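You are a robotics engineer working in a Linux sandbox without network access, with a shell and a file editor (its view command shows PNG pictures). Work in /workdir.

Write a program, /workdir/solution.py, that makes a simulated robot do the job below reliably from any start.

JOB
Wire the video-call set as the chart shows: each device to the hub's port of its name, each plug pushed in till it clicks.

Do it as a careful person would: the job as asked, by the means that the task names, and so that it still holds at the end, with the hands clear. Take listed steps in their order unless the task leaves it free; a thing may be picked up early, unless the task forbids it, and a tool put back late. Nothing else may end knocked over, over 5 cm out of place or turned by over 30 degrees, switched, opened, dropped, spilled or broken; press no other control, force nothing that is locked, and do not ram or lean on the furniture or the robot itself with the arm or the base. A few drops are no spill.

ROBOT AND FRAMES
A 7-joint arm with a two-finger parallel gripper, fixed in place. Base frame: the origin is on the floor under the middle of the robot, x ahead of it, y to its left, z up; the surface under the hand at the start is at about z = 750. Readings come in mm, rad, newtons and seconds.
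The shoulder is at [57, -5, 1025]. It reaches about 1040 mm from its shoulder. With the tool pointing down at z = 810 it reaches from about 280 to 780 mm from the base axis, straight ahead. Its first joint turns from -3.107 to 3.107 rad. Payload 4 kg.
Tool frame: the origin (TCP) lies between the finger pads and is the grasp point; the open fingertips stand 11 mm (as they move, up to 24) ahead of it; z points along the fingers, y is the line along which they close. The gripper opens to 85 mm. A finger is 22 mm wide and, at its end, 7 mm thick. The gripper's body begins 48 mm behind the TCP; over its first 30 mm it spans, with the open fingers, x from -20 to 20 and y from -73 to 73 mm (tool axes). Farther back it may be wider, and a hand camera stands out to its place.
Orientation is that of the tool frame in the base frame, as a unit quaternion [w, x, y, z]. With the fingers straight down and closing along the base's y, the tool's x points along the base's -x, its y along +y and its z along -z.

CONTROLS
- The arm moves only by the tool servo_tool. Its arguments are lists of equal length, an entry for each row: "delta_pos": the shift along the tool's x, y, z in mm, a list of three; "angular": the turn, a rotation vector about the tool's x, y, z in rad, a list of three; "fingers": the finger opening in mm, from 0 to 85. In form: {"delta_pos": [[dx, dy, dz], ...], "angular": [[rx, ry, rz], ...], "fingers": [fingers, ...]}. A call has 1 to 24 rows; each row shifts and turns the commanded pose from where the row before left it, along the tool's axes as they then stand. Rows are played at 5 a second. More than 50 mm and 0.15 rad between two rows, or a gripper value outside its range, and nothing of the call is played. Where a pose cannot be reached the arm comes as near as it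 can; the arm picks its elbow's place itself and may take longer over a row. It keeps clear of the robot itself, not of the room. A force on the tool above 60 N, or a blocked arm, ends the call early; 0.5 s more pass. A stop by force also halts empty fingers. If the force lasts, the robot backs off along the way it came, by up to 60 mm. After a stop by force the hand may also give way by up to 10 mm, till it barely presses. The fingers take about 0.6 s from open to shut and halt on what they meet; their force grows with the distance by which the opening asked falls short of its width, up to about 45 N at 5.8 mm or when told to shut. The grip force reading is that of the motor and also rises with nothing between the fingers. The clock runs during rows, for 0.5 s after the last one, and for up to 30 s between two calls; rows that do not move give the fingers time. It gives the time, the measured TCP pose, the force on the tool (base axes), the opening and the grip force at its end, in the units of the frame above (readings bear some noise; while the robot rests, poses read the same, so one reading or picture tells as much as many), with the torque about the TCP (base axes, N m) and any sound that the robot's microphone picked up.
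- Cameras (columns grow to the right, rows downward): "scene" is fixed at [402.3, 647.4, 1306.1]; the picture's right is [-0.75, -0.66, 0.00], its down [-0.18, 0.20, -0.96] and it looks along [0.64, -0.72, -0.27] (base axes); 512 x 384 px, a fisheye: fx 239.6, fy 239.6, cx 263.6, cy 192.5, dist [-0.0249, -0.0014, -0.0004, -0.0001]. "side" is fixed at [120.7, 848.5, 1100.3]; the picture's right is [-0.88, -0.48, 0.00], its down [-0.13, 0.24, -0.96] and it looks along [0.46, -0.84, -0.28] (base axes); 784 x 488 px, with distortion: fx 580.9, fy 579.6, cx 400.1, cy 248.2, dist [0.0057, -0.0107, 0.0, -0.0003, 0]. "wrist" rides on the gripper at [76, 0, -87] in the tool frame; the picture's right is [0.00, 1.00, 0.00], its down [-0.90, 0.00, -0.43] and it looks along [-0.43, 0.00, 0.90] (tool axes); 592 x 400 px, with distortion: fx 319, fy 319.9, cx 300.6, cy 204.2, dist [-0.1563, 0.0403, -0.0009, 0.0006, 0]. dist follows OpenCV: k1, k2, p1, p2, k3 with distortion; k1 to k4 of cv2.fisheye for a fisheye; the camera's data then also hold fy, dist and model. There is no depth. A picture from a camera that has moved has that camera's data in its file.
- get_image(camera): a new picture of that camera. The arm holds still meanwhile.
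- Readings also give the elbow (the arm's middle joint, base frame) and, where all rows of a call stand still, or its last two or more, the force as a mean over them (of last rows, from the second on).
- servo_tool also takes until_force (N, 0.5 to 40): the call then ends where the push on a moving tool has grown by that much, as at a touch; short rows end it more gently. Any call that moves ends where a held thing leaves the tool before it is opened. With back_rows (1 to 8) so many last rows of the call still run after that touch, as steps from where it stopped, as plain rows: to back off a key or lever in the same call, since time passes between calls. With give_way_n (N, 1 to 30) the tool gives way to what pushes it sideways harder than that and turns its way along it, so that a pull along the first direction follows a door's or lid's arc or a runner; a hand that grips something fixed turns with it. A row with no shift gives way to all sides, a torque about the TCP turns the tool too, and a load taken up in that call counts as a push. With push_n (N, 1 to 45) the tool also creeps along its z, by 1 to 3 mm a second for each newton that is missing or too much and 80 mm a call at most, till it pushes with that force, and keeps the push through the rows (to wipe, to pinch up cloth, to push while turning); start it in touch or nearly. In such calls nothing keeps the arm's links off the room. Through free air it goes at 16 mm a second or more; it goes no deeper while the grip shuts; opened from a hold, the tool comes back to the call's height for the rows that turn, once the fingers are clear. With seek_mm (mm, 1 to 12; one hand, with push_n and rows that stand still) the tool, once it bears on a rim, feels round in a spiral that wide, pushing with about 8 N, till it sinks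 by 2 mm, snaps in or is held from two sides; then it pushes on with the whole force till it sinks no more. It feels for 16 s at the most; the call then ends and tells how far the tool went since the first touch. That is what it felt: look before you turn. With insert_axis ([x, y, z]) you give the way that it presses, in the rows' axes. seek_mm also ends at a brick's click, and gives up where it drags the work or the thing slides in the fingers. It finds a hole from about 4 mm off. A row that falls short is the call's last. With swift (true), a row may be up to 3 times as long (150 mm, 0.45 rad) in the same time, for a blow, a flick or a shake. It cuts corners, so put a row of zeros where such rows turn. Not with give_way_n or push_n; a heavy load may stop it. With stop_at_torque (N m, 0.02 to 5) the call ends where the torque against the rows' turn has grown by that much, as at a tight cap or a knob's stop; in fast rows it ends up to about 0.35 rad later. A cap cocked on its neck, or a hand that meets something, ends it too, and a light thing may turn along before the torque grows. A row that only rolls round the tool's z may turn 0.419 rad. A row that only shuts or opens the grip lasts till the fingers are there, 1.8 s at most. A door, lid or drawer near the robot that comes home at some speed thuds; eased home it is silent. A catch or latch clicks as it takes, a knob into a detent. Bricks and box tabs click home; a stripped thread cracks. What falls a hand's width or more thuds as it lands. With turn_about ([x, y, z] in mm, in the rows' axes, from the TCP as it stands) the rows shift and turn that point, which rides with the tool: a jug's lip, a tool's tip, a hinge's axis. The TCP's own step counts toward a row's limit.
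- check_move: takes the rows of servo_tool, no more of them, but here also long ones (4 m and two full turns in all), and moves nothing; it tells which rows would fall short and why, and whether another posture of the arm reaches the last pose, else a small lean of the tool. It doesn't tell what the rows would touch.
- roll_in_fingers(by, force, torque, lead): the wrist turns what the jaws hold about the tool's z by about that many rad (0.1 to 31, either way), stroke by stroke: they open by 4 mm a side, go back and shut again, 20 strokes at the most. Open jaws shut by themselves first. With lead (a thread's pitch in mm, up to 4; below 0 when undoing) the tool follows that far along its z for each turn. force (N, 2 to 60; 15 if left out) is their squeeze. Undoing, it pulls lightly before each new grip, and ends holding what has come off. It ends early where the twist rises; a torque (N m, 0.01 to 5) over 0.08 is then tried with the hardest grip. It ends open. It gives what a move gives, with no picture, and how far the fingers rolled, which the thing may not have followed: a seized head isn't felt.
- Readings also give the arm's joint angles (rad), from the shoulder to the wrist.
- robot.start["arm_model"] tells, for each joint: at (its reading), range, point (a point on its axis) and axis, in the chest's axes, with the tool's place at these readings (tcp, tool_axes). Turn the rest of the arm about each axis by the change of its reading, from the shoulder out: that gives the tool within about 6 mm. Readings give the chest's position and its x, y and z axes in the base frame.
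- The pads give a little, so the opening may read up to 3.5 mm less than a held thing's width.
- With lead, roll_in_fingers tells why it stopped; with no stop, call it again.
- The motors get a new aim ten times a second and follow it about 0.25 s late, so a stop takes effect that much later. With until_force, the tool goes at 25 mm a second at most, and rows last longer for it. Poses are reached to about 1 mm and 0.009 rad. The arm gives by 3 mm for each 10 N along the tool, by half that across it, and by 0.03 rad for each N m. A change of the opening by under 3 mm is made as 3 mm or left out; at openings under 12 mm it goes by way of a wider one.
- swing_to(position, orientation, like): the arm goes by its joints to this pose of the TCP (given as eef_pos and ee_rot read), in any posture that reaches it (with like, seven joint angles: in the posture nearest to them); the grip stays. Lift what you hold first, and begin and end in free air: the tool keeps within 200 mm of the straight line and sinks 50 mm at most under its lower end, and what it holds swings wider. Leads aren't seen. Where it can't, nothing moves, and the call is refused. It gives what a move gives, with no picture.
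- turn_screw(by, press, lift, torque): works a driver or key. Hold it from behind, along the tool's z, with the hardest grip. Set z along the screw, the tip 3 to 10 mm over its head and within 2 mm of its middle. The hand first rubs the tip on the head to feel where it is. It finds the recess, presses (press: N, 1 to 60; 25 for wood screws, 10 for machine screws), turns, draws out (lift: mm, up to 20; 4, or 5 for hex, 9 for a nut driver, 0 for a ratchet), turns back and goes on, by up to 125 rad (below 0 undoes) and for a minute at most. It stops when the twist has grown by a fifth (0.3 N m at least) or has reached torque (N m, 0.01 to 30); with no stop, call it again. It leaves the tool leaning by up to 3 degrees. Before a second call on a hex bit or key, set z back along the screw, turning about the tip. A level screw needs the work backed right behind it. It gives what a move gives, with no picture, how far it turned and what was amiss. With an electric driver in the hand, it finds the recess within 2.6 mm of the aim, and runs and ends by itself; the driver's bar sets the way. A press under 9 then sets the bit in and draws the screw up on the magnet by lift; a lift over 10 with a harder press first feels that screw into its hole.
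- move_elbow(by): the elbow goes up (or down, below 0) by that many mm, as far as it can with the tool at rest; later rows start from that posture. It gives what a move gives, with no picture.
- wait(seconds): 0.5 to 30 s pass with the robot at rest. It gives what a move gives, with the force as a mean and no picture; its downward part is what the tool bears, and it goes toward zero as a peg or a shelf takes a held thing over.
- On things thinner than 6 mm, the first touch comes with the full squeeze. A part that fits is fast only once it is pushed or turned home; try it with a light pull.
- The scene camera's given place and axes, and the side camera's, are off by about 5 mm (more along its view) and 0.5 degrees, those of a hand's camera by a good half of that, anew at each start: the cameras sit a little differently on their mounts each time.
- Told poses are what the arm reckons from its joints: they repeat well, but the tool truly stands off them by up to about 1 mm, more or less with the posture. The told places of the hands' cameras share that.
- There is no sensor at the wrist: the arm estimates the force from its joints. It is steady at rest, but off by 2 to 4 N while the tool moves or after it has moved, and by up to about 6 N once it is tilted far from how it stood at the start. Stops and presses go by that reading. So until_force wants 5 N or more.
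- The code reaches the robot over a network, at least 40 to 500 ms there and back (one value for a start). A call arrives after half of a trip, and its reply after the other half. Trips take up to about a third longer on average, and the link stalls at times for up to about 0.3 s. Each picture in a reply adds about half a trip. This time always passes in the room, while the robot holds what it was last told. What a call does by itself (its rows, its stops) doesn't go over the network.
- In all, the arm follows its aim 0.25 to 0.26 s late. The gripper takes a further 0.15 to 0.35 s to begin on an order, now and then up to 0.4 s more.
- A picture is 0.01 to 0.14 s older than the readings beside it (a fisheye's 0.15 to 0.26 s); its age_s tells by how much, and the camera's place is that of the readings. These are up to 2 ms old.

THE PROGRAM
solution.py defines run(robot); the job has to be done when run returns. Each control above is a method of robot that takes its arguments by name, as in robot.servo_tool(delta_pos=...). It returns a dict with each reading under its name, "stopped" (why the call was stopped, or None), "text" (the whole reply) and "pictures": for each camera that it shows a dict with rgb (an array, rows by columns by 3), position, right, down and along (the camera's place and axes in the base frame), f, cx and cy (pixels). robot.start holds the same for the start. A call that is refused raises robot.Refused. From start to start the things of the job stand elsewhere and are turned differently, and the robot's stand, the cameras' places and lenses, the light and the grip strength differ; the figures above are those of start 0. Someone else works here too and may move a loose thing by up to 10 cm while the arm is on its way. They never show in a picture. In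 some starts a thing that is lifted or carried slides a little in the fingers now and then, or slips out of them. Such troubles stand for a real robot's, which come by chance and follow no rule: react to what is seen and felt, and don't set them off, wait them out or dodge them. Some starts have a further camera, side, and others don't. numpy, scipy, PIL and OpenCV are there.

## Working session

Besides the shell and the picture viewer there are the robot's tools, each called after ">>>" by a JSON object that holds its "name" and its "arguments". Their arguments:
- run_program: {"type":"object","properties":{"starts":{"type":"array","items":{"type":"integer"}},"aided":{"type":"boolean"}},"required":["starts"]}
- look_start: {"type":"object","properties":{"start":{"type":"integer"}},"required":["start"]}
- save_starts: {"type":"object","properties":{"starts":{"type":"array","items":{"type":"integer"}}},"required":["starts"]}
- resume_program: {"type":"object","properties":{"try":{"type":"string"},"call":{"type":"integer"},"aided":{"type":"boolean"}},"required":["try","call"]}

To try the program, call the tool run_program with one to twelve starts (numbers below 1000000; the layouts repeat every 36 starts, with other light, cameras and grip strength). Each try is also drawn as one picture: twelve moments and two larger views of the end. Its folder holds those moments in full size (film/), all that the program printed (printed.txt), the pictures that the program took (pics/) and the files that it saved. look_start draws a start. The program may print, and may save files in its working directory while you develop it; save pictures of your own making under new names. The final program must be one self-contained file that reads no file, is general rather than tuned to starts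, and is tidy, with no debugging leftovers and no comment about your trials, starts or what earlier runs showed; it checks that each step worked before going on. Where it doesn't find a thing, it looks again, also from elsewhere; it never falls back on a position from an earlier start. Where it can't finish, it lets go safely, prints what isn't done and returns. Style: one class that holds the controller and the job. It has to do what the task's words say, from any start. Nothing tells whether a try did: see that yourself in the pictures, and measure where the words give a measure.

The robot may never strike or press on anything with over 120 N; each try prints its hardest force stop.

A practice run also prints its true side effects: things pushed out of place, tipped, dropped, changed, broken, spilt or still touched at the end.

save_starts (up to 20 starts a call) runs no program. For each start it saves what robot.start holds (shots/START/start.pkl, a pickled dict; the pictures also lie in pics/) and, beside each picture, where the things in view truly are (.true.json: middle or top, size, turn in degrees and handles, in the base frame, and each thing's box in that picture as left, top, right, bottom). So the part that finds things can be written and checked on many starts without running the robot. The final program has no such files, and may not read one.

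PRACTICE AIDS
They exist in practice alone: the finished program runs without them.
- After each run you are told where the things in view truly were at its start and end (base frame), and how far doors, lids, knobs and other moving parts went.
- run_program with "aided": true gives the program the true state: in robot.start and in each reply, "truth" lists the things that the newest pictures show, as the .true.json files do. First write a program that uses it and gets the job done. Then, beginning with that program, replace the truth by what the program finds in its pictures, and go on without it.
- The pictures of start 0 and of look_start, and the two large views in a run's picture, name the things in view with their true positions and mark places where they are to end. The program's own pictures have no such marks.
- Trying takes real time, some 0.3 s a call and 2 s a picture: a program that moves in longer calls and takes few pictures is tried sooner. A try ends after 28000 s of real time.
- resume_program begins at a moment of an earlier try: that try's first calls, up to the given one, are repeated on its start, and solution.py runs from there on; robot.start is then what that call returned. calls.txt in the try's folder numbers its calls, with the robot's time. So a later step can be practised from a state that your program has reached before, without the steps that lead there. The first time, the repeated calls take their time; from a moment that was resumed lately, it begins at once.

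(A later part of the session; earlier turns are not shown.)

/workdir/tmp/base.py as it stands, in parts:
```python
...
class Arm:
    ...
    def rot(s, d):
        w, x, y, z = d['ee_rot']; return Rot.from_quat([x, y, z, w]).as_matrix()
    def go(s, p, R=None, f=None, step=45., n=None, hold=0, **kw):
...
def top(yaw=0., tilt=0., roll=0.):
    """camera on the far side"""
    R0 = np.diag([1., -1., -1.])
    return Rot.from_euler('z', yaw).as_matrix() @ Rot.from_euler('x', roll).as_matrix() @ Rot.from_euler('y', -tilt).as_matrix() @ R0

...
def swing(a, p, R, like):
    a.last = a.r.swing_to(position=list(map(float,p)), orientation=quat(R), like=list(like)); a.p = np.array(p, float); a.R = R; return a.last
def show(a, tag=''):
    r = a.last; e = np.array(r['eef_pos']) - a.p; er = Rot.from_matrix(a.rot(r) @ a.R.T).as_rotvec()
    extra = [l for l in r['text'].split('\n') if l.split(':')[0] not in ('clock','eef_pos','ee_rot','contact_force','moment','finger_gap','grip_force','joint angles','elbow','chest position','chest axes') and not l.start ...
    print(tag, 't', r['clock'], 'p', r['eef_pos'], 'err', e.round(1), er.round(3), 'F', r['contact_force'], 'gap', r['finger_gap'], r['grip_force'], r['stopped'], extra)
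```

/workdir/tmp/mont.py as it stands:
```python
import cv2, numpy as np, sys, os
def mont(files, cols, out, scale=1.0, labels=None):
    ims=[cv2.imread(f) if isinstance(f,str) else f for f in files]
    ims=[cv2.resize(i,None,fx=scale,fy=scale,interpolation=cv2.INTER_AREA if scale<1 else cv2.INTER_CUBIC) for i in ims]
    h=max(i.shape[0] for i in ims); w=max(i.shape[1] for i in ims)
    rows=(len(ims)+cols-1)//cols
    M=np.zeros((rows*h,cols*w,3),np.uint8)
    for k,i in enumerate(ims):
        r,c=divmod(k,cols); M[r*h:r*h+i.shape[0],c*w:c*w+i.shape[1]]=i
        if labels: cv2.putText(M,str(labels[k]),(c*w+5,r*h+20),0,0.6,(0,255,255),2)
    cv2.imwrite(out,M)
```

>>> {"name": "resume_program", "arguments": {"try": "007_start0", "call": 19}}

```text
start 0: the program ran to its end; ended at 130 s after 36 calls; force stops 0; side effects: call mic a lead b is still touched; picture: runs/008_start0/film.png
truly, at the start (base frame, mm): red lead middle [506.0, -22.0, 753.0]; red plug middle [588.0, 42.0, 756.0], turned -68.0 degrees; red plug middle [609.0, -10.0, 756.0], turned -68.0 degrees; blue lead middle [508.0, 245.0, 753.0]; blue plug middle [611.0, 232.0, 756.0], turned -113.0 degrees; blue plug middle [589.0, 180.0, 756.0], turned -113.0 degrees; yellow lead middle [454.0, 449.0, 752.0]; yellow plug middle [552.0, 473.0, 755.0], turned -92.0 degrees; yellow plug middle [550.0, 417.0, 755.0], turned -92.0 degrees; green lead middle [495.0, -236.0, 752.0]; green plug middle [597.0, -240.0, 755.0], turned -108.0 degrees; green plug middle [578.0, -293.0, 755.0], turned -109.0 degrees; blue lead middle [485.0, -189.0, 755.0]; blue plug middle [541.0, -108.0, 756.0], turned -54.0 degrees; blue plug middle [582.0, -142.0, 757.0], turned -50.0 degrees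; white lead middle [409.0, 308.0, 751.0]
truly, at the end (base frame, mm): red lead middle [506.0, -22.0, 753.0]; red plug middle [588.0, 42.0, 756.0], turned -68.0 degrees; red plug middle [609.0, -10.0, 756.0], turned -68.0 degrees; blue lead middle [519.0, 223.0, 760.0]; blue plug middle [609.0, 233.0, 756.0], turned -113.0 degrees; blue plug middle [613.0, 164.0, 794.0], turned -90.0 degrees; yellow lead middle [454.0, 449.0, 752.0]; yellow plug middle [552.0, 473.0, 755.0], turned -92.0 degrees; yellow plug middle [550.0, 417.0, 755.0], turned -92.0 degrees; green lead middle [495.0, -236.0, 752.0]; green plug middle [597.0, -240.0, 755.0], turned -108.0 degrees; green plug middle [578.0, -293.0, 755.0], turned -109.0 degrees; blue lead middle [485.0, -189.0, 755.0]; blue plug middle [541.0, -108.0, 756.0], turned -54.0 degrees; blue plug middle [582.0, -142.0, 757.0], turned -50.0 degrees; white lead middle [408.0, 308.0, 751.0]
err [-0.5  0.2 -0.2] [0.    0.003 0.   ] F [0.9, -0.3, -0.1] gap 14.8 45.2 None ['mean force: [0.94, -0.44, 0.06]']
seek t 93.0 p [635.6, 164.8, 804.9] err [18.6 -1.2 -1.6] [-0.005  0.039  0.022] F [-7.0, 3.3, 10.5] gap 14.8 44.6 None ['mean force: [-6.57, -0.26, -0.61]', 'the tool went since the first touch: [4.2, -1.0, 1.0]']
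["joints allow a turn about the tool's z of", 'the tool went since the first touch', 'chest position', 'chest axes', 'pictures']
still t 94.9 p [635.6, 164.8, 804.9] err [0. 0. 0.] [0. 0. 0.] F [-7.1, 3.2, 10.5] gap 14.8 44.5 None ['mean force: [-7.08, 3.2, 10.53]']
pull t 96.3 p [635.3, 164.8, 804.6] err [ 6.7  0.  -0.3] [ 0.003 -0.012 -0.001] F [7.5, 5.5, 5.4] gap 14.8 44.2 None ['mean force: [7.33, 5.21, 5.1]']
pull t 98.5 p [623.5, 159.6, 798.1] err [ 1.9 -5.2 -6.8] [-0.007  0.002 -0.012] F [0.6, 0.2, -0.4] gap 15.2 45.0 None ['mean force: [5.12, 1.57, 0.33]']
pull t 99.9 p [617.1, 159.4, 798.9] err [ 2.5 -5.4 -6. ] [-0.007  0.002 -0.012] F [0.0, -0.7, 0.6] gap 15.2 44.7 None ['mean force: [0.46, -0.75, 0.45]']
pull t 101.4 p [610.0, 159.8, 798.7] err [ 2.4 -5.  -6.2] [-0.007  0.002 -0.012] F [1.8, -0.6, 0.5] gap 15.2 44.8 None ['mean force: [1.79, -0.02, -0.03]']
pre [0, -3, 3] t 104.1 p [616.8, 162.2, 812.1] err [-0.2 -0.8  0.1] [ 0.006 -0.    -0.   ] F [0.9, 0.0, -0.5] gap 15.2 45.1 None ['mean force: [0.78, -0.09, -0.74]']
seek t 122.1 p [628.3, 164.0, 811.5] err [11.3  1.  -0.5] [-0.031  0.014 -0.001] F [-6.9, -0.2, -1.9] gap 14.8 44.7 None ['mean force: [-7.03, -0.36, -0.02]', 'the tool went since the first touch: [0.3, 1.6, 0.1]']
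["joints allow a turn about the tool's z of", 'the tool went since the first touch', 'chest position', 'chest axes', 'pictures']
still t 124.0 p [628.3, 164.1, 811.5] err [0.  0.1 0. ] [-0.006  0.002 -0.002] F [-7.5, -0.6, -1.3] gap 14.8 45.0 None ['mean force: [-7.47, -0.6, -1.32]']
pull t 125.5 p [626.1, 163.5, 814.5] err [ 4.8 -0.5  3. ] [ 0.02  -0.013 -0.002] F [0.3, -0.6, -0.9] gap 14.8 44.6 None ['mean force: [0.22, -0.56, -1.18]']
pull t 126.9 p [618.8, 163.7, 814.3] err [ 4.5 -0.3  2.8] [ 0.019 -0.011 -0.   ] F [1.1, -0.7, -0.7] gap 14.8 44.6 None ['mean force: [0.9, -0.71, -0.59]']
pull t 128.3 p [612.6, 163.9, 814.5] err [ 5.3 -0.1  3. ] [ 0.018 -0.013 -0.003] F [0.8, -0.9, 1.2] gap 14.8 45.3 None ['mean force: [0.88, -0.35, 0.1]']
pull t 129.8 p [605.4, 163.9, 814.0] err [ 5.1 -0.1  2.5] [ 0.02  -0.011 -0.002] F [1.4, 0.2, -0.6] gap 14.8 45.0 None ['mean force: [1.64, -0.61, -0.54]']
```

```bash
cd /workdir; grep -v '^\["' runs/008_start0/printed.txt | sed "s/'mean force: [^']*'//" | head -17
```

```text
pre [0, 0, 0] t 36.9 p [617.5, 166.1, 808.5] err [ 0.5  0.1 -0.5] [-0.001 -0.003  0.004] F [0.1, -0.7, -0.4] gap 14.8 45.0 None []
seek t 46.8 p [641.8, 165.9, 808.1] err [24.8 -0.1 -0.9] [-0.01   0.163 -0.003] F [-1.9, -2.4, 1.0] gap 15.2 44.8 stopped in row 2: it sank and bears again, or is held from two sides; the commanded pose is now the measured one [, 'the tool went since the first touch: [12.5, 0.1, -0.4]', 'stopped in row 2: it sank and bears again, or is held from two sides; the commanded pose is now the measured one']
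still t 48.7 p [641.8, 165.9, 808.1] err [0. 0. 0.] [0. 0. 0.] F [-1.0, -2.6, 2.3] gap 15.2 44.4 None []
pull t 50.2 p [641.6, 165.8, 807.9] err [ 6.8 -0.1 -0.2] [ 0.004 -0.01   0.001] F [12.9, 0.1, -3.2] gap 15.2 44.8 None []
pull t 51.6 p [628.4, 165.7, 807.9] err [ 0.6 -0.2 -0.2] [ 0.     0.002 -0.   ] F [0.4, 0.4, -0.2] gap 15.2 44.8 None []
pull t 53.0 p [621.6, 166.4, 807.9] err [ 0.8  0.5 -0.2] [ 0.     0.002 -0.   ] F [-0.2, -0.1, 0.6] gap 15.2 44.6 None []
pull t 54.4 p [614.3, 166.4, 807.8] err [ 0.5  0.5 -0.3] [ 0.     0.002 -0.   ] F [1.0, 0.1, 0.5] gap 14.8 44.6 None []
pre [0, 2, 0] t 56.8 p [616.7, 167.5, 808.9] err [-0.3 -0.5 -0.1] [-0.002 -0.003 -0.001] F [0.5, -0.7, 0.0] gap 14.8 45.2 None []
seek t 64.7 p [641.6, 165.9, 807.6] err [24.6 -2.1 -1.4] [-0.016  0.151 -0.003] F [-2.4, 0.3, 1.4] gap 14.8 45.3 stopped in row 2: it sank and bears again, or is held from two sides; the commanded pose is now the measured one [, 'the tool went since the first touch: [14.3, -2.7, -0.6]', 'stopped in row 2: it sank and bears again, or is held from two sides; the commanded pose is now the measured one']
still t 66.7 p [641.6, 166.0, 807.6] err [0.  0.1 0. ] [-0.001 -0.    -0.002] F [-0.8, -0.1, 3.0] gap 14.8 44.5 None []
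pull t 68.1 p [641.3, 165.9, 807.4] err [ 6.7  0.  -0.2] [ 0.002 -0.008 -0.001] F [12.5, 0.8, -3.5] gap 14.8 44.8 None []
pull t 69.5 p [628.2, 165.9, 806.7] err [ 0.6  0.  -0.9] [-0.001  0.004 -0.002] F [0.2, -0.4, -0.1] gap 14.8 45.0 None []
pull t 70.9 p [622.0, 166.0, 806.7] err [ 1.4  0.1 -0.9] [-0.001  0.002 -0.002] F [1.1, -1.0, -0.7] gap 14.8 44.8 None []
pull t 72.4 p [614.4, 166.1, 806.9] err [ 0.8  0.2 -0.7] [-0.001  0.002 -0.002] F [0.1, -0.5, 0.4] gap 14.8 44.9 None []
pre [0, 0, -2.5] t 74.7 p [616.5, 166.2, 806.3] err [-0.5  0.2 -0.2] [0.    0.003 0.   ] F [0.9, -0.3, -0.1] gap 14.8 45.2 None []
seek t 93.0 p [635.6, 164.8, 804.9] err [18.6 -1.2 -1.6] [-0.005  0.039  0.022] F [-7.0, 3.3, 10.5] gap 14.8 44.6 None [, 'the tool went since the first touch: [4.2, -1.0, 1.0]']
still t 94.9 p [635.6, 164.8, 804.9] err [0. 0. 0.] [0. 0. 0.] F [-7.1, 3.2, 10.5] gap 14.8 44.5 None []
```

```bash
cd /workdir; python3 -c "
import sys,glob; sys.path.insert(0,'tmp')
from mont import *
fs=sorted(glob.glob('runs/008_start0/pics/*wrist.png'))
print(fs)
mont([cv2.imread(f)[150:350,220:380] for f in fs[-9:]],5,'tmp/b.png',2.2)
"; cat runs/008_start0/calls.txt | tail -38 | head -12
```

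```text
['runs/008_start0/pics/030_wrist.png', 'runs/008_start0/pics/037_wrist.png', 'runs/008_start0/pics/041_wrist.png', 'runs/008_start0/pics/048_wrist.png', 'runs/008_start0/pics/052_wrist.png', 'runs/008_start0/pics/059_wrist.png', 'runs/008_start0/pics/064_wrist.png', 'runs/008_start0/pics/071_wrist.png']
18 33.7 s get_image
19 35.5 s servo_tool
20 36.9 s servo_tool
21 46.8 s servo_tool
22 47.1 s get_image
23 48.7 s servo_tool
24 50.2 s servo_tool
25 51.6 s servo_tool
26 53.0 s servo_tool
27 54.4 s servo_tool
28 54.8 s get_image
29 56.8 s servo_tool
```

View /workdir/tmp/b.png

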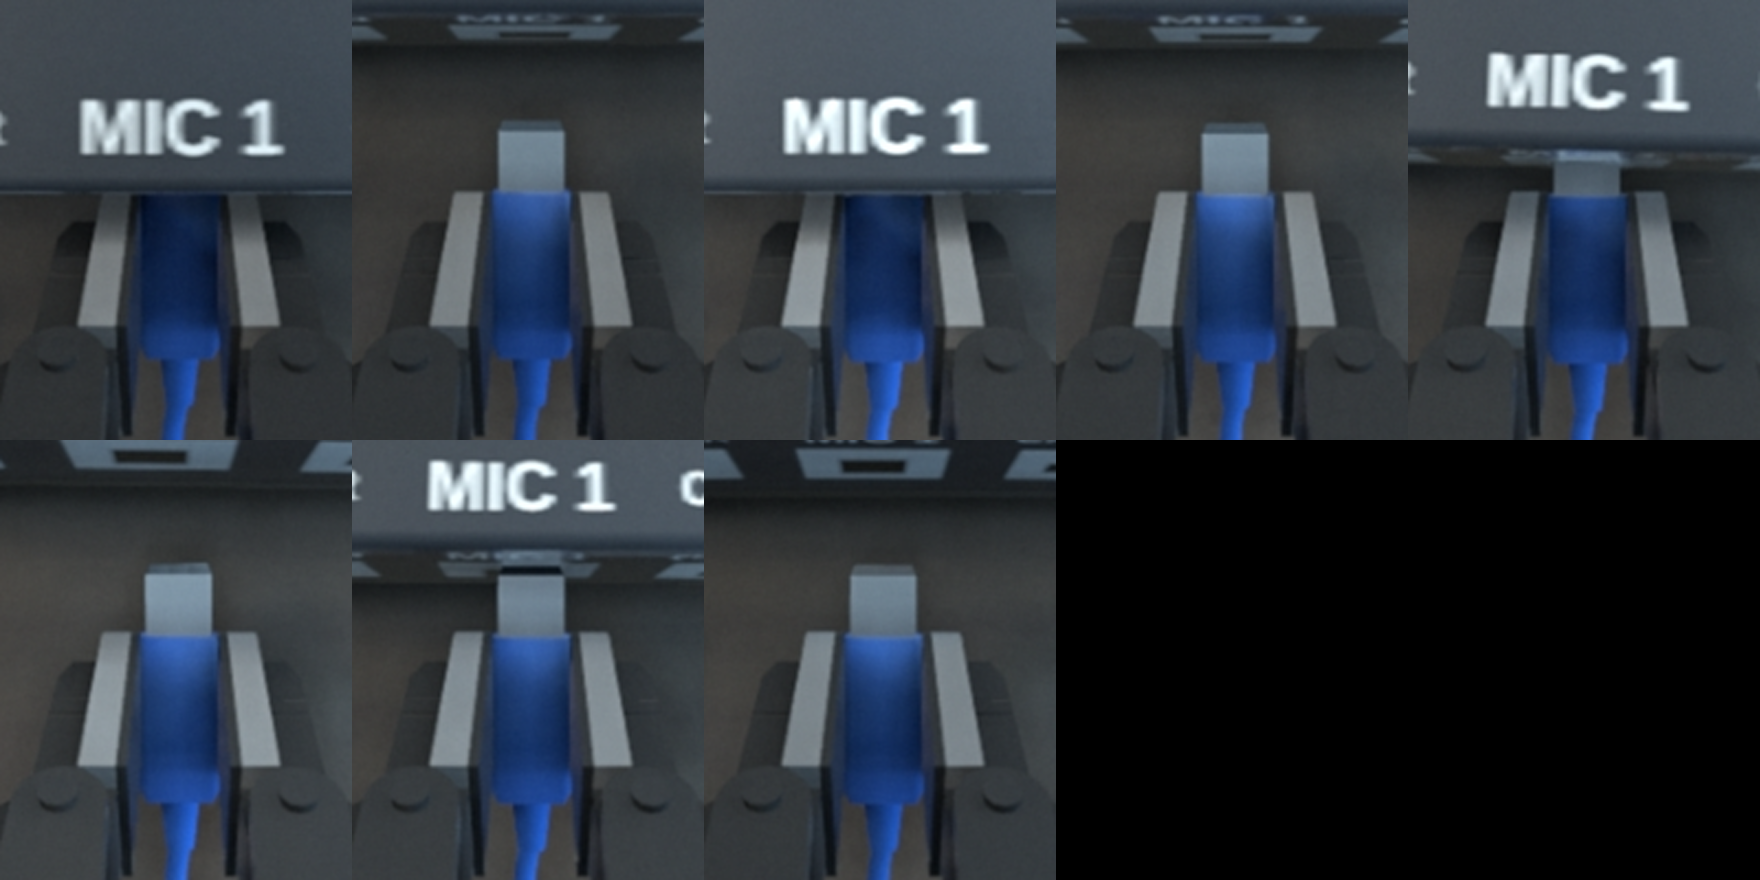

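```bash
cd /workdir; cat > solution.py <<'E'
import sys; sys.path.insert(0,'/workdir/tmp')
exec(open('/workdir/tmp/base.py').read())
def sync(a): a.p=np.array(a.last['eef_pos'],float); a.R=a.rot(a.last)
def run(robot):
    a=Arm(robot); rad=np.radians; a.f=0
    R=top(0,rad(35)); p0=np.array([626.,166,809])
    a.go(p0,R,hold=2)
    for i in range(15):
        F=np.array(a.last['contact_force'])
        r=a.go(a.p+[2,0,0.15*F[2]*(i>2)],hold=2)
        print(i,a.p.round(1),r['eef_pos'],r['mean force'],r['moment'],Rot.from_matrix(a.rot(r)@R.T).as_rotvec().round(3),r['stopped'],[(k,r[k]) for k in r if 'sound' in k or 'hear' in k])
    print(r['text'])
    r=robot.get_image(camera='wrist'); print([t for t in r['truth']['things'] if t['name']=='blue plug'] if isinstance(r['truth'],dict) else [t for t in r['truth'] if t['name']=='blue plug'])
    a.go(a.p,f=26,hold=2); show(a,'open'); sync(a)
    a.go(a.p+[-30,0,60],step=15); show(a);  robot.get_image(camera='wrist')
E
```

```text
(no output)
```

>>> {"name": "resume_program", "arguments": {"try": "007_start0", "call": 19, "aided": true}}

```text
start 0: the program ran to its end; ended at 64 s after 20 calls; force stops 0; side effects: none; picture: runs/009_start0/film.png
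truly, at the start (base frame, mm): red lead middle [506.0, -22.0, 753.0]; red plug middle [588.0, 42.0, 756.0], turned -68.0 degrees; red plug middle [609.0, -10.0, 756.0], turned -68.0 degrees; blue lead middle [508.0, 245.0, 753.0]; blue plug middle [611.0, 232.0, 756.0], turned -113.0 degrees; blue plug middle [589.0, 180.0, 756.0], turned -113.0 degrees; yellow lead middle [454.0, 449.0, 752.0]; yellow plug middle [552.0, 473.0, 755.0], turned -92.0 degrees; yellow plug middle [550.0, 417.0, 755.0], turned -92.0 degrees; green lead middle [495.0, -236.0, 752.0]; green plug middle [597.0, -240.0, 755.0], turned -108.0 degrees; green plug middle [578.0, -293.0, 755.0], turned -109.0 degrees; blue lead middle [485.0, -189.0, 755.0]; blue plug middle [541.0, -108.0, 756.0], turned -54.0 degrees; blue plug middle [582.0, -142.0, 757.0], turned -50.0 degrees; white lead middle [409.0, 308.0, 751.0]
truly, at the end (base frame, mm): red lead middle [506.0, -22.0, 753.0]; red plug middle [588.0, 42.0, 756.0], turned -68.0 degrees; red plug middle [609.0, -10.0, 756.0], turned -68.0 degrees; blue lead middle [535.0, 225.0, 762.0]; blue plug middle [609.0, 233.0, 756.0], turned -113.0 degrees; blue plug middle [647.0, 166.0, 787.0], turned -90.0 degrees; yellow lead middle [454.0, 449.0, 752.0]; yellow plug middle [552.0, 473.0, 755.0], turned -92.0 degrees; yellow plug middle [550.0, 417.0, 755.0], turned -92.0 degrees; green lead middle [495.0, -236.0, 752.0]; green plug middle [597.0, -240.0, 755.0], turned -108.0 degrees; green plug middle [578.0, -293.0, 755.0], turned -109.0 degrees; blue lead middle [485.0, -189.0, 755.0]; blue plug middle [541.0, -108.0, 756.0], turned -54.0 degrees; blue plug middle [582.0, -142.0, 757.0], turned -50.0 degrees; white lead middle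 [408.0, 308.0, 751.0]
]
5 [638.  166.  810.2] [632.3, 165.7, 809.9] [-10.09, -0.36, 2.23] [-0.06, 0.11, -0.04] [-0.001  0.008  0.002] None []
6 [640.  166.  810.5] [632.4, 165.7, 810.0] [-15.45, -0.73, 3.46] [-0.04, 0.17, -0.05] [-0.001  0.012  0.002] None []
7 [642. 166. 811.] [632.5, 165.7, 810.0] [-18.23, -0.5, 4.31] [-0.05, 0.21, -0.04] [-0.001  0.014  0.002] None []
8 [644.  166.  811.7] [632.6, 165.7, 810.1] [-19.72, -0.54, 3.58] [-0.03, 0.26, -0.07] [0.001 0.018 0.004] None []
9 [646.  166.  812.2] [632.8, 165.7, 810.1] [-24.66, -0.79, 5.25] [-0.06, 0.36, -0.07] [-0.001  0.022  0.004] None []
10 [648. 166. 813.] [632.8, 165.8, 809.8] [-26.62, -0.29, 4.54] [-0.02, 0.43, -0.06] [-0.003  0.027  0.003] None []
11 [650.  166.  813.6] [633.0, 165.9, 809.8] [-30.32, -1.83, 4.35] [-0.03, 0.5, -0.04] [-0.005  0.031  0.003] None []
12 [652.  166.  814.2] [638.9, 165.5, 808.3] [-23.38, -0.63, -1.29] [-0.17, 0.82, 0.22] [-0.004  0.029  0.005] None []
13 [654.  166.  813.7] [639.6, 165.9, 808.0] [-22.64, -0.91, -0.5] [-0.19, 0.47, 0.07] [-0.003  0.029  0.003] None [('heard', 'snap')]
14 [656.  166.  813.6] [639.7, 165.9, 808.0] [-26.77, -0.59, 0.79] [-0.17, 0.46, 0.01] [-0.005  0.031  0.003] None []
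clock: 58.6
eef_pos: [639.7, 165.9, 808.0]
ee_rot: [0.002, 0.958, 0.002, 0.286]
contact_force: [-26.8, -0.6, 0.6]
mean force: [-26.77, -0.59, 0.79]
moment: [-0.17, 0.46, 0.01]
finger_gap: 14.8
grip_force: 45.4
joint angles: [0.604, 0.75, 0.33, 1.878, 0.902, 0.005, -1.319]
elbow: [301.1, 159.1, 1330.9]
joints allow a turn about the tool's z of: [4.189, -5.236]
chest position: [-0.7, 0.1, 1024.8]
chest axes: [[1.0, 0.0, 0.0007], [0.0, 1.0, 0.0], [-0.0007, 0.0, 1.0]]
[{'name': 'blue plug', 'centre': [609.0, 233.0, 756.0], 'size': [15.0, 13.0, 53.0], 'yaw': -113.0, 'tilt': 90, 'foot_top_z': [750.0, 763.0]}, {'name': 'blue plug', 'centre': [647.0, 166.0, 787.0], 'size': [15.0, 13.0, 53.0], 'yaw': -90.0, 'tilt': 88, 'foot_top_z': [779.0, 794.0]}, {'name': 'blue plug', 'centre': [541.0, -108.0, 756.0], 'size': [15.0, 13.0, 53.0], 'yaw': -54.0, 'tilt': 90, 'foot_top_z': [750.0, 763.0]}, {'name': 'blue plug', 'centre': [582.0, -142.0, 757.0], 'size': [15.0, 13.0, 53.0], 'yaw': -50.0, 'tilt': 89, 'foot_top_z': [750.0, 764.0]}]
open t 61.8 p [639.7, 165.9, 808.1] err [-16.3  -0.1  -5.5] [-0.003  0.031  0.001] F [0.2, -0.1, -0.6] gap 25.7 0.0 None ['mean force: [-0.06, -0.09, -0.79]']
 t 63.6 p [623.3, 165.6, 872.5] err [13.6 -0.3  4.4] [ 0.004 -0.031 -0.001] F [0.1, -0.7, -0.2] gap 25.7 0.0 None []
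```

```bash
cd /workdir; cat >> tmp/base.py <<'E'
rad=np.radians
def sync(a): a.p=np.array(a.last['eef_pos'],float); a.R=a.rot(a.last)
def grab(a,x,y,yaw,tilt,fw,back=8):
    d=np.array([np.cos(rad(yaw)),np.sin(rad(yaw)),0]); c=np.array([x,y,750.])
    R=top(rad(yaw),rad(tilt)); corner=R@[-11,0,24]
    p=c-d*back+[0,0,1.0]-corner
    a.go(p+[0,0,70],R,f=fw,hold=2)
    a.go(p,step=15,hold=2)
    a.go(p,f=0,hold=3); show(a,'shut')
    return p
def plugs(r,name):
    t=r['truth']; t=t['things'] if isinstance(t,dict) else t
    return [(x['name'][0],x['centre'],x['yaw'],x['tilt']) for x in t if x['name'].startswith(name) and 'plug' in x['name']]
E
cat > solution.py <<'E'
import sys; sys.path.insert(0,'/workdir/tmp')
exec(open('/workdir/tmp/base.py').read())
def run(robot):
    a=Arm(robot)
    swing(a,[520,100,1000],top(0,rad(25)),[0,.3,0,1.8,0,.5,0])
    p=grab(a,588,42,22,35,28)
    a.go(p+[0,0,60],step=15)
    for y in (145,245,345,445):
        a.go([580,y,840],top(0,rad(35)),step=20,hold=2); r=robot.get_image(camera='side'); print(plugs(r,'red'))
    for z in (950,1060,1200):
        a.go([580,445,z],step=20,hold=2); r=robot.get_image(camera='side'); print(plugs(r,'red'))
    a.go([560,150,1200],step=20,hold=2); r=robot.get_image(camera='side'); print(plugs(r,'red'))
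    r=robot.get_image(camera='side'); print(plugs(r,'red'))
    for z in (1060,950,840):
        a.go([560,150,z],step=20,hold=2); r=robot.get_image(camera='side'); print(plugs(r,'red'))
E
```

```text
(no output)
```

>>> {"name": "run_program", "arguments": {"starts": [0], "aided": true}}

```text
start 0: the program ran to its end; ended at 52 s after 28 calls; force stops 0; side effects: call speaker lead a is still touched; picture: runs/010_start0/film.png
truly, at the start (base frame, mm): red lead middle [506.0, -22.0, 753.0]; red plug middle [588.0, 42.0, 756.0], turned -68.0 degrees; red plug middle [609.0, -10.0, 756.0], turned -68.0 degrees; blue lead middle [508.0, 245.0, 753.0]; blue plug middle [611.0, 232.0, 756.0], turned -113.0 degrees; blue plug middle [589.0, 180.0, 756.0], turned -113.0 degrees; yellow lead middle [454.0, 449.0, 752.0]; yellow plug middle [552.0, 473.0, 755.0], turned -92.0 degrees; yellow plug middle [550.0, 417.0, 755.0], turned -92.0 degrees; green lead middle [495.0, -236.0, 752.0]; green plug middle [597.0, -240.0, 755.0], turned -108.0 degrees; green plug middle [578.0, -293.0, 755.0], turned -109.0 degrees; blue lead middle [485.0, -189.0, 755.0]; blue plug middle [541.0, -108.0, 756.0], turned -54.0 degrees; blue plug middle [582.0, -142.0, 757.0], turned -50.0 degrees; white lead middle [409.0, 308.0, 751.0]
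truly, at the end (base frame, mm): red lead middle [468.0, 121.0, 795.0]; red plug middle [571.0, 150.0, 820.0], turned -90.0 degrees; red plug middle [497.0, 184.0, 761.0], turned -82.0 degrees; blue lead middle [509.0, 246.0, 753.0]; blue plug middle [611.0, 233.0, 756.0], turned -115.0 degrees; blue plug middle [589.0, 181.0, 756.0], turned -116.0 degrees; yellow lead middle [454.0, 451.0, 752.0]; yellow plug middle [552.0, 473.0, 755.0], turned -92.0 degrees; yellow plug middle [550.0, 418.0, 755.0], turned -97.0 degrees; green lead middle [495.0, -236.0, 752.0]; green plug middle [597.0, -240.0, 755.0], turned -108.0 degrees; green plug middle [578.0, -293.0, 755.0], turned -109.0 degrees; blue lead middle [485.0, -189.0, 755.0]; blue plug middle [541.0, -108.0, 756.0], turned -54.0 degrees; blue plug middle [582.0, -142.0, 757.0], turned -50.0 degrees; white lead middle [409.0, 308.0, 751.0]
shut t 15.9 p [576.8, 37.1, 776.9] err [ 0.6 -0.1 -0.1] [ 0.001 -0.001  0.   ] F [0.7, -1.3, 0.6] gap 12.1 44.9 None ['mean force: [0.71, -1.42, 0.49]']
[('r', [592.0, 146.0, 819.0], -89.0, 90), ('r', [608.0, 2.0, 756.0], -118.0, 90)]
[('r', [592.0, 245.0, 819.0], -89.0, 90), ('r', [581.0, 72.0, 756.0], -136.0, 90)]
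[('r', [592.0, 345.0, 819.0], -89.0, 90), ('r', [562.0, 166.0, 757.0], -141.0, 88)]
[('r', [592.0, 445.0, 819.0], -89.0, 90), ('r', [553.0, 181.0, 758.0], -157.0, 83)]
[('r', [592.0, 445.0, 929.0], -90.0, 90), ('r', [531.0, 209.0, 763.0], 126.0, 73)]
[('r', [592.0, 445.0, 1038.0], -90.0, 90), ('r', [514.0, 322.0, 770.0], 118.0, 42)]
[('r', [592.0, 445.0, 1179.0], -90.0, 90), ('r', [518.0, 467.0, 847.0], 88.0, 9)]
[('r', [572.0, 150.0, 1179.0], -90.0, 90), ('r', [497.0, 148.0, 847.0], 90.0, 5)]
[('r', [572.0, 150.0, 1179.0], -90.0, 90), ('r', [503.0, 128.0, 848.0], 95.0, 3)]
[('r', [572.0, 149.0, 1039.0], -90.0, 90), ('r', [488.0, 189.0, 772.0], 168.0, 38)]
[('r', [572.0, 150.0, 929.0], -90.0, 90), ('r', [497.0, 184.0, 761.0], -83.0, 69)]
[('r', [571.0, 150.0, 820.0], -90.0, 90), ('r', [497.0, 184.0, 761.0], -83.0, 69)]
```

```bash
cd /workdir; python3 -c "
import sys,glob; sys.path.insert(0,'tmp')
from mont import *
fs=sorted(glob.glob('runs/010_start0/pics/*side.png'))
mont([np.clip(cv2.imread(f)[0:488,60:600]*1.4,0,255).astype('uint8') for f in fs[1:]],4,'tmp/b.png',0.9)
"
```

```text
(no output)
```

View /workdir/tmp/b.png

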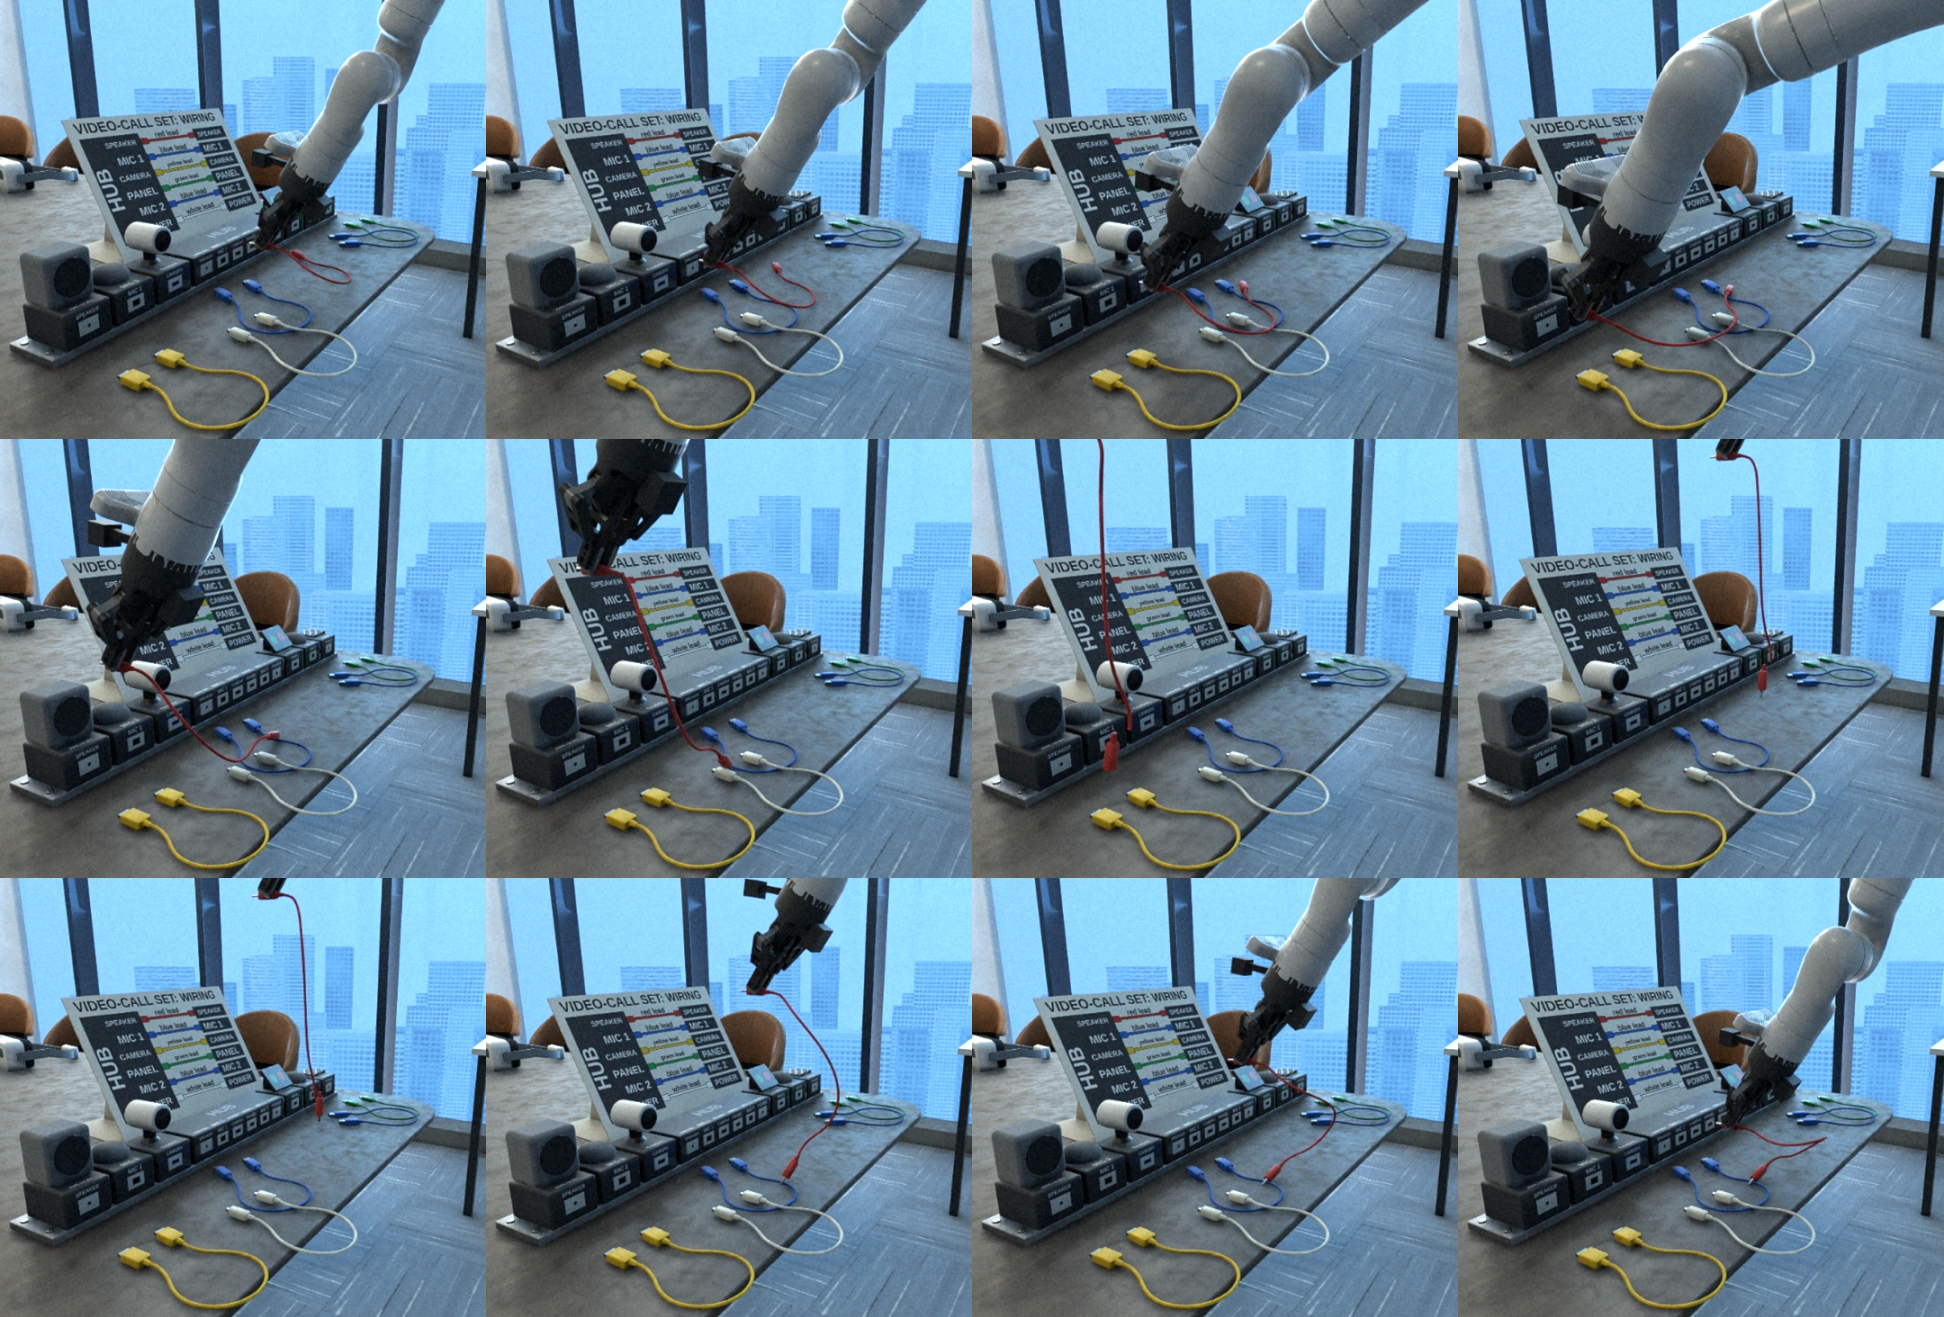

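```bash
cd /workdir; cat > solution.py <<'E'
import sys; sys.path.insert(0,'/workdir/tmp')
exec(open('/workdir/tmp/base.py').read())
def carry(a,robot,name,apex,yaw,tipxy,pics=True):
    R=top(rad(yaw+90),0)
    p=np.array([*apex,750+24+0.5])
    a.go([*a.p[:2],900]); a.go(p+[0,0,110],R,f=24,hold=1); robot.get_image(camera='wrist')
    a.go(p+[0,0,8],step=25); a.go(p+[0,0,-4],step=4,until_force=5); show(a,'touch')
    a.go(a.p+[0,0,0.5],f=0,hold=3); show(a,'shut')
    p=a.p.copy(); d=np.array([np.cos(rad(yaw)),np.sin(rad(yaw)),0])
    for t in (30,60,90):
        a.go(p+d*150*(1-np.cos(rad(t)))+[0,0,165*np.sin(rad(t))],step=20)
    a.go(a.p+[0,0,80],step=20,hold=2); r=robot.get_image(camera='side'); print('hang',a.p.round(),plugs(r,name))
    q=np.array([*tipxy,p[2]])
    a.go(q+[-20,0,245],top(rad(90),0),step=15,hold=8); r=robot.get_image(camera='side'); print('there',a.p.round(),plugs(r,name))
    for t in (90,70,50,30,0):
        a.go(q+[-20-155*np.cos(rad(t)),0,165*np.sin(rad(t))+3],step=15)
        if t in (70,30): r=robot.get_image(camera='side'); print('lay',a.p.round(),plugs(r,name))
    a.go(a.p,f=24,hold=1); a.go(a.p+[0,0,120]); r=robot.get_image(camera='side'); print('end',plugs(r,name))
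def run(robot):
    a=Arm(robot)
    swing(a,[520,100,1000],top(0,rad(25)),[0,.3,0,1.8,0,.5,0])
    carry(a,robot,'red',(461,-39),22,(600,590))
    carry(a,robot,'green',(452,-222),-18,(600,20))
    carry(a,robot,'yellow',(406,450),-2,(620,320))
    a.go([480,100,1050],top(0,rad(25))); robot.get_image(camera='wrist')
E
```

```text
(no output)
```

>>> {"name": "run_program", "arguments": {"starts": [0], "aided": true}}

```text
start 0: the program ran to its end; ended at 132 s after 74 calls; force stops 1, the hardest at 76 N; side effects: none; picture: runs/011_start0/film.png
truly, at the start (base frame, mm): red lead middle [506.0, -22.0, 753.0]; red plug middle [588.0, 42.0, 756.0], turned -68.0 degrees; red plug middle [609.0, -10.0, 756.0], turned -68.0 degrees; blue lead middle [508.0, 245.0, 753.0]; blue plug middle [611.0, 232.0, 756.0], turned -113.0 degrees; blue plug middle [589.0, 180.0, 756.0], turned -113.0 degrees; yellow lead middle [454.0, 449.0, 752.0]; yellow plug middle [552.0, 473.0, 755.0], turned -92.0 degrees; yellow plug middle [550.0, 417.0, 755.0], turned -92.0 degrees; green lead middle [495.0, -236.0, 752.0]; green plug middle [597.0, -240.0, 755.0], turned -108.0 degrees; green plug middle [578.0, -293.0, 755.0], turned -109.0 degrees; blue lead middle [485.0, -189.0, 755.0]; blue plug middle [541.0, -108.0, 756.0], turned -54.0 degrees; blue plug middle [582.0, -142.0, 757.0], turned -50.0 degrees; white lead middle [409.0, 308.0, 751.0]
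truly, at the end (base frame, mm): red lead middle [558.0, 326.0, 761.0]; red plug middle [627.0, 401.0, 757.0], turned 148.0 degrees; red plug middle [627.0, 372.0, 756.0], turned 110.0 degrees; blue lead middle [508.0, 245.0, 753.0]; blue plug middle [611.0, 232.0, 756.0], turned -113.0 degrees; blue plug middle [589.0, 180.0, 756.0], turned -113.0 degrees; yellow lead middle [497.0, 326.0, 758.0]; yellow plug middle [584.0, 374.0, 755.0], turned -82.0 degrees; yellow plug middle [596.0, 325.0, 756.0], turned -70.0 degrees; green lead middle [495.0, -236.0, 752.0]; green plug middle [597.0, -240.0, 755.0], turned -108.0 degrees; green plug middle [578.0, -293.0, 755.0], turned -109.0 degrees; blue lead middle [480.0, -191.0, 755.0]; blue plug middle [528.0, -112.0, 756.0], turned -57.0 degrees; blue plug middle [582.0, -143.0, 757.0], turned -49.0 degrees; white lead middle [409.0, 308.0, 751.0]
['mean force: [-0.93, 0.55, 1.08]']
hang [ 600.   17. 1020.] [('r', [603.0, 54.0, 833.0], -65.0, 7), ('r', [630.0, -6.0, 833.0], -70.0, 8)]
there [ 580.  590. 1020.] [('r', [590.0, 451.0, 831.0], -82.0, 7), ('r', [596.0, 386.0, 831.0], -83.0, 5)]
lay [527. 590. 933.] [('r', [572.0, 452.0, 769.0], -80.0, 47), ('r', [576.0, 385.0, 771.0], -80.0, 42)]
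lay [446. 590. 860.] [('r', [570.0, 453.0, 758.0], -79.0, 79), ('r', [576.0, 386.0, 758.0], -83.0, 80)]
end [('r', [576.0, 454.0, 756.0], -84.0, 90), ('r', [585.0, 388.0, 756.0], -81.0, 90)]
touch t 60.3 p [550.5, -401.3, 767.0] err [  98.5 -179.3   -3.5] [ 0.001 -0.009  0.117] F [-0.6, 0.5, 0.3] gap 23.8 0.1 None []
shut t 62.3 p [550.2, -401.5, 768.5] err [  98.2 -179.5   -2.5] [ 0.001 -0.009  0.117] F [-1.2, 0.0, -0.1] gap 0.0 35.8 None ['mean force: [-1.21, 0.0, -0.01]']
hang [ 595. -268. 1016.] [('g', [597.0, -240.0, 755.0], -108.0, 90), ('g', [578.0, -293.0, 755.0], -109.0, 90)]
there [ 580.   20. 1016.] [('g', [597.0, -240.0, 755.0], -108.0, 90), ('g', [578.0, -293.0, 755.0], -109.0, 90)]
lay [527.  20. 929.] [('g', [597.0, -240.0, 755.0], -108.0, 90), ('g', [578.0, -293.0, 755.0], -109.0, 90)]
lay [446.  20. 856.] [('g', [597.0, -240.0, 755.0], -108.0, 90), ('g', [578.0, -293.0, 755.0], -109.0, 90)]
end [('g', [597.0, -240.0, 755.0], -108.0, 90), ('g', [578.0, -293.0, 755.0], -109.0, 90)]
touch t 99.8 p [407.0, 451.1, 773.9] err [0. 0. 0.] [0. 0. 0.] F [-1.0, -0.4, 2.2] gap 24.2 0.0 stopped in row 3: the force on the tool changed by as much as was asked; the commanded pose now lies on the row's line, as far along as the tool got ['stops so far: 1, the hardest at 76 N', "stopped in row 3: the force on the tool changed by as much as was asked; the commanded pose now lies on the row's line, as far along as the tool got"]
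shut t 101.8 p [405.3, 451.3, 773.9] err [-1.7  0.2 -0.5] [ 0.     0.003 -0.   ] F [-2.2, 0.5, 1.6] gap 0.4 45.1 None ['mean force: [-2.2, 0.5, 1.6]', 'stops so far: 1, the hardest at 76 N']
hang [ 557.  446. 1019.] [('y', [560.0, 487.0, 843.0], -94.0, 7), ('y', [542.0, 433.0, 813.0], -93.0, 9)]
there [ 600.  320. 1019.] [('y', [598.0, 364.0, 843.0], -93.0, 9), ('y', [581.0, 326.0, 810.0], -87.0, 8)]
lay [547. 320. 932.] [('y', [582.0, 371.0, 773.0], -93.0, 26), ('y', [567.0, 312.0, 767.0], -84.0, 49)]
lay [466. 320. 860.] [('y', [575.0, 372.0, 760.0], -86.0, 72), ('y', [576.0, 320.0, 756.0], -83.0, 87)]
end [('y', [584.0, 374.0, 755.0], -82.0, 90), ('y', [596.0, 325.0, 756.0], -70.0, 88)]
```

```bash
cd /workdir; python3 -c "
import sys,glob; sys.path.insert(0,'tmp')
from mont import *
fs=sorted(glob.glob('runs/011_start0/pics/*side.png'))
mont([np.clip(cv2.imread(f)[60:488,0:600]*1.4,0,255).astype('uint8') for f in fs[1:]],5,'tmp/b.png',0.65)
"
```

```text
(no output)
```

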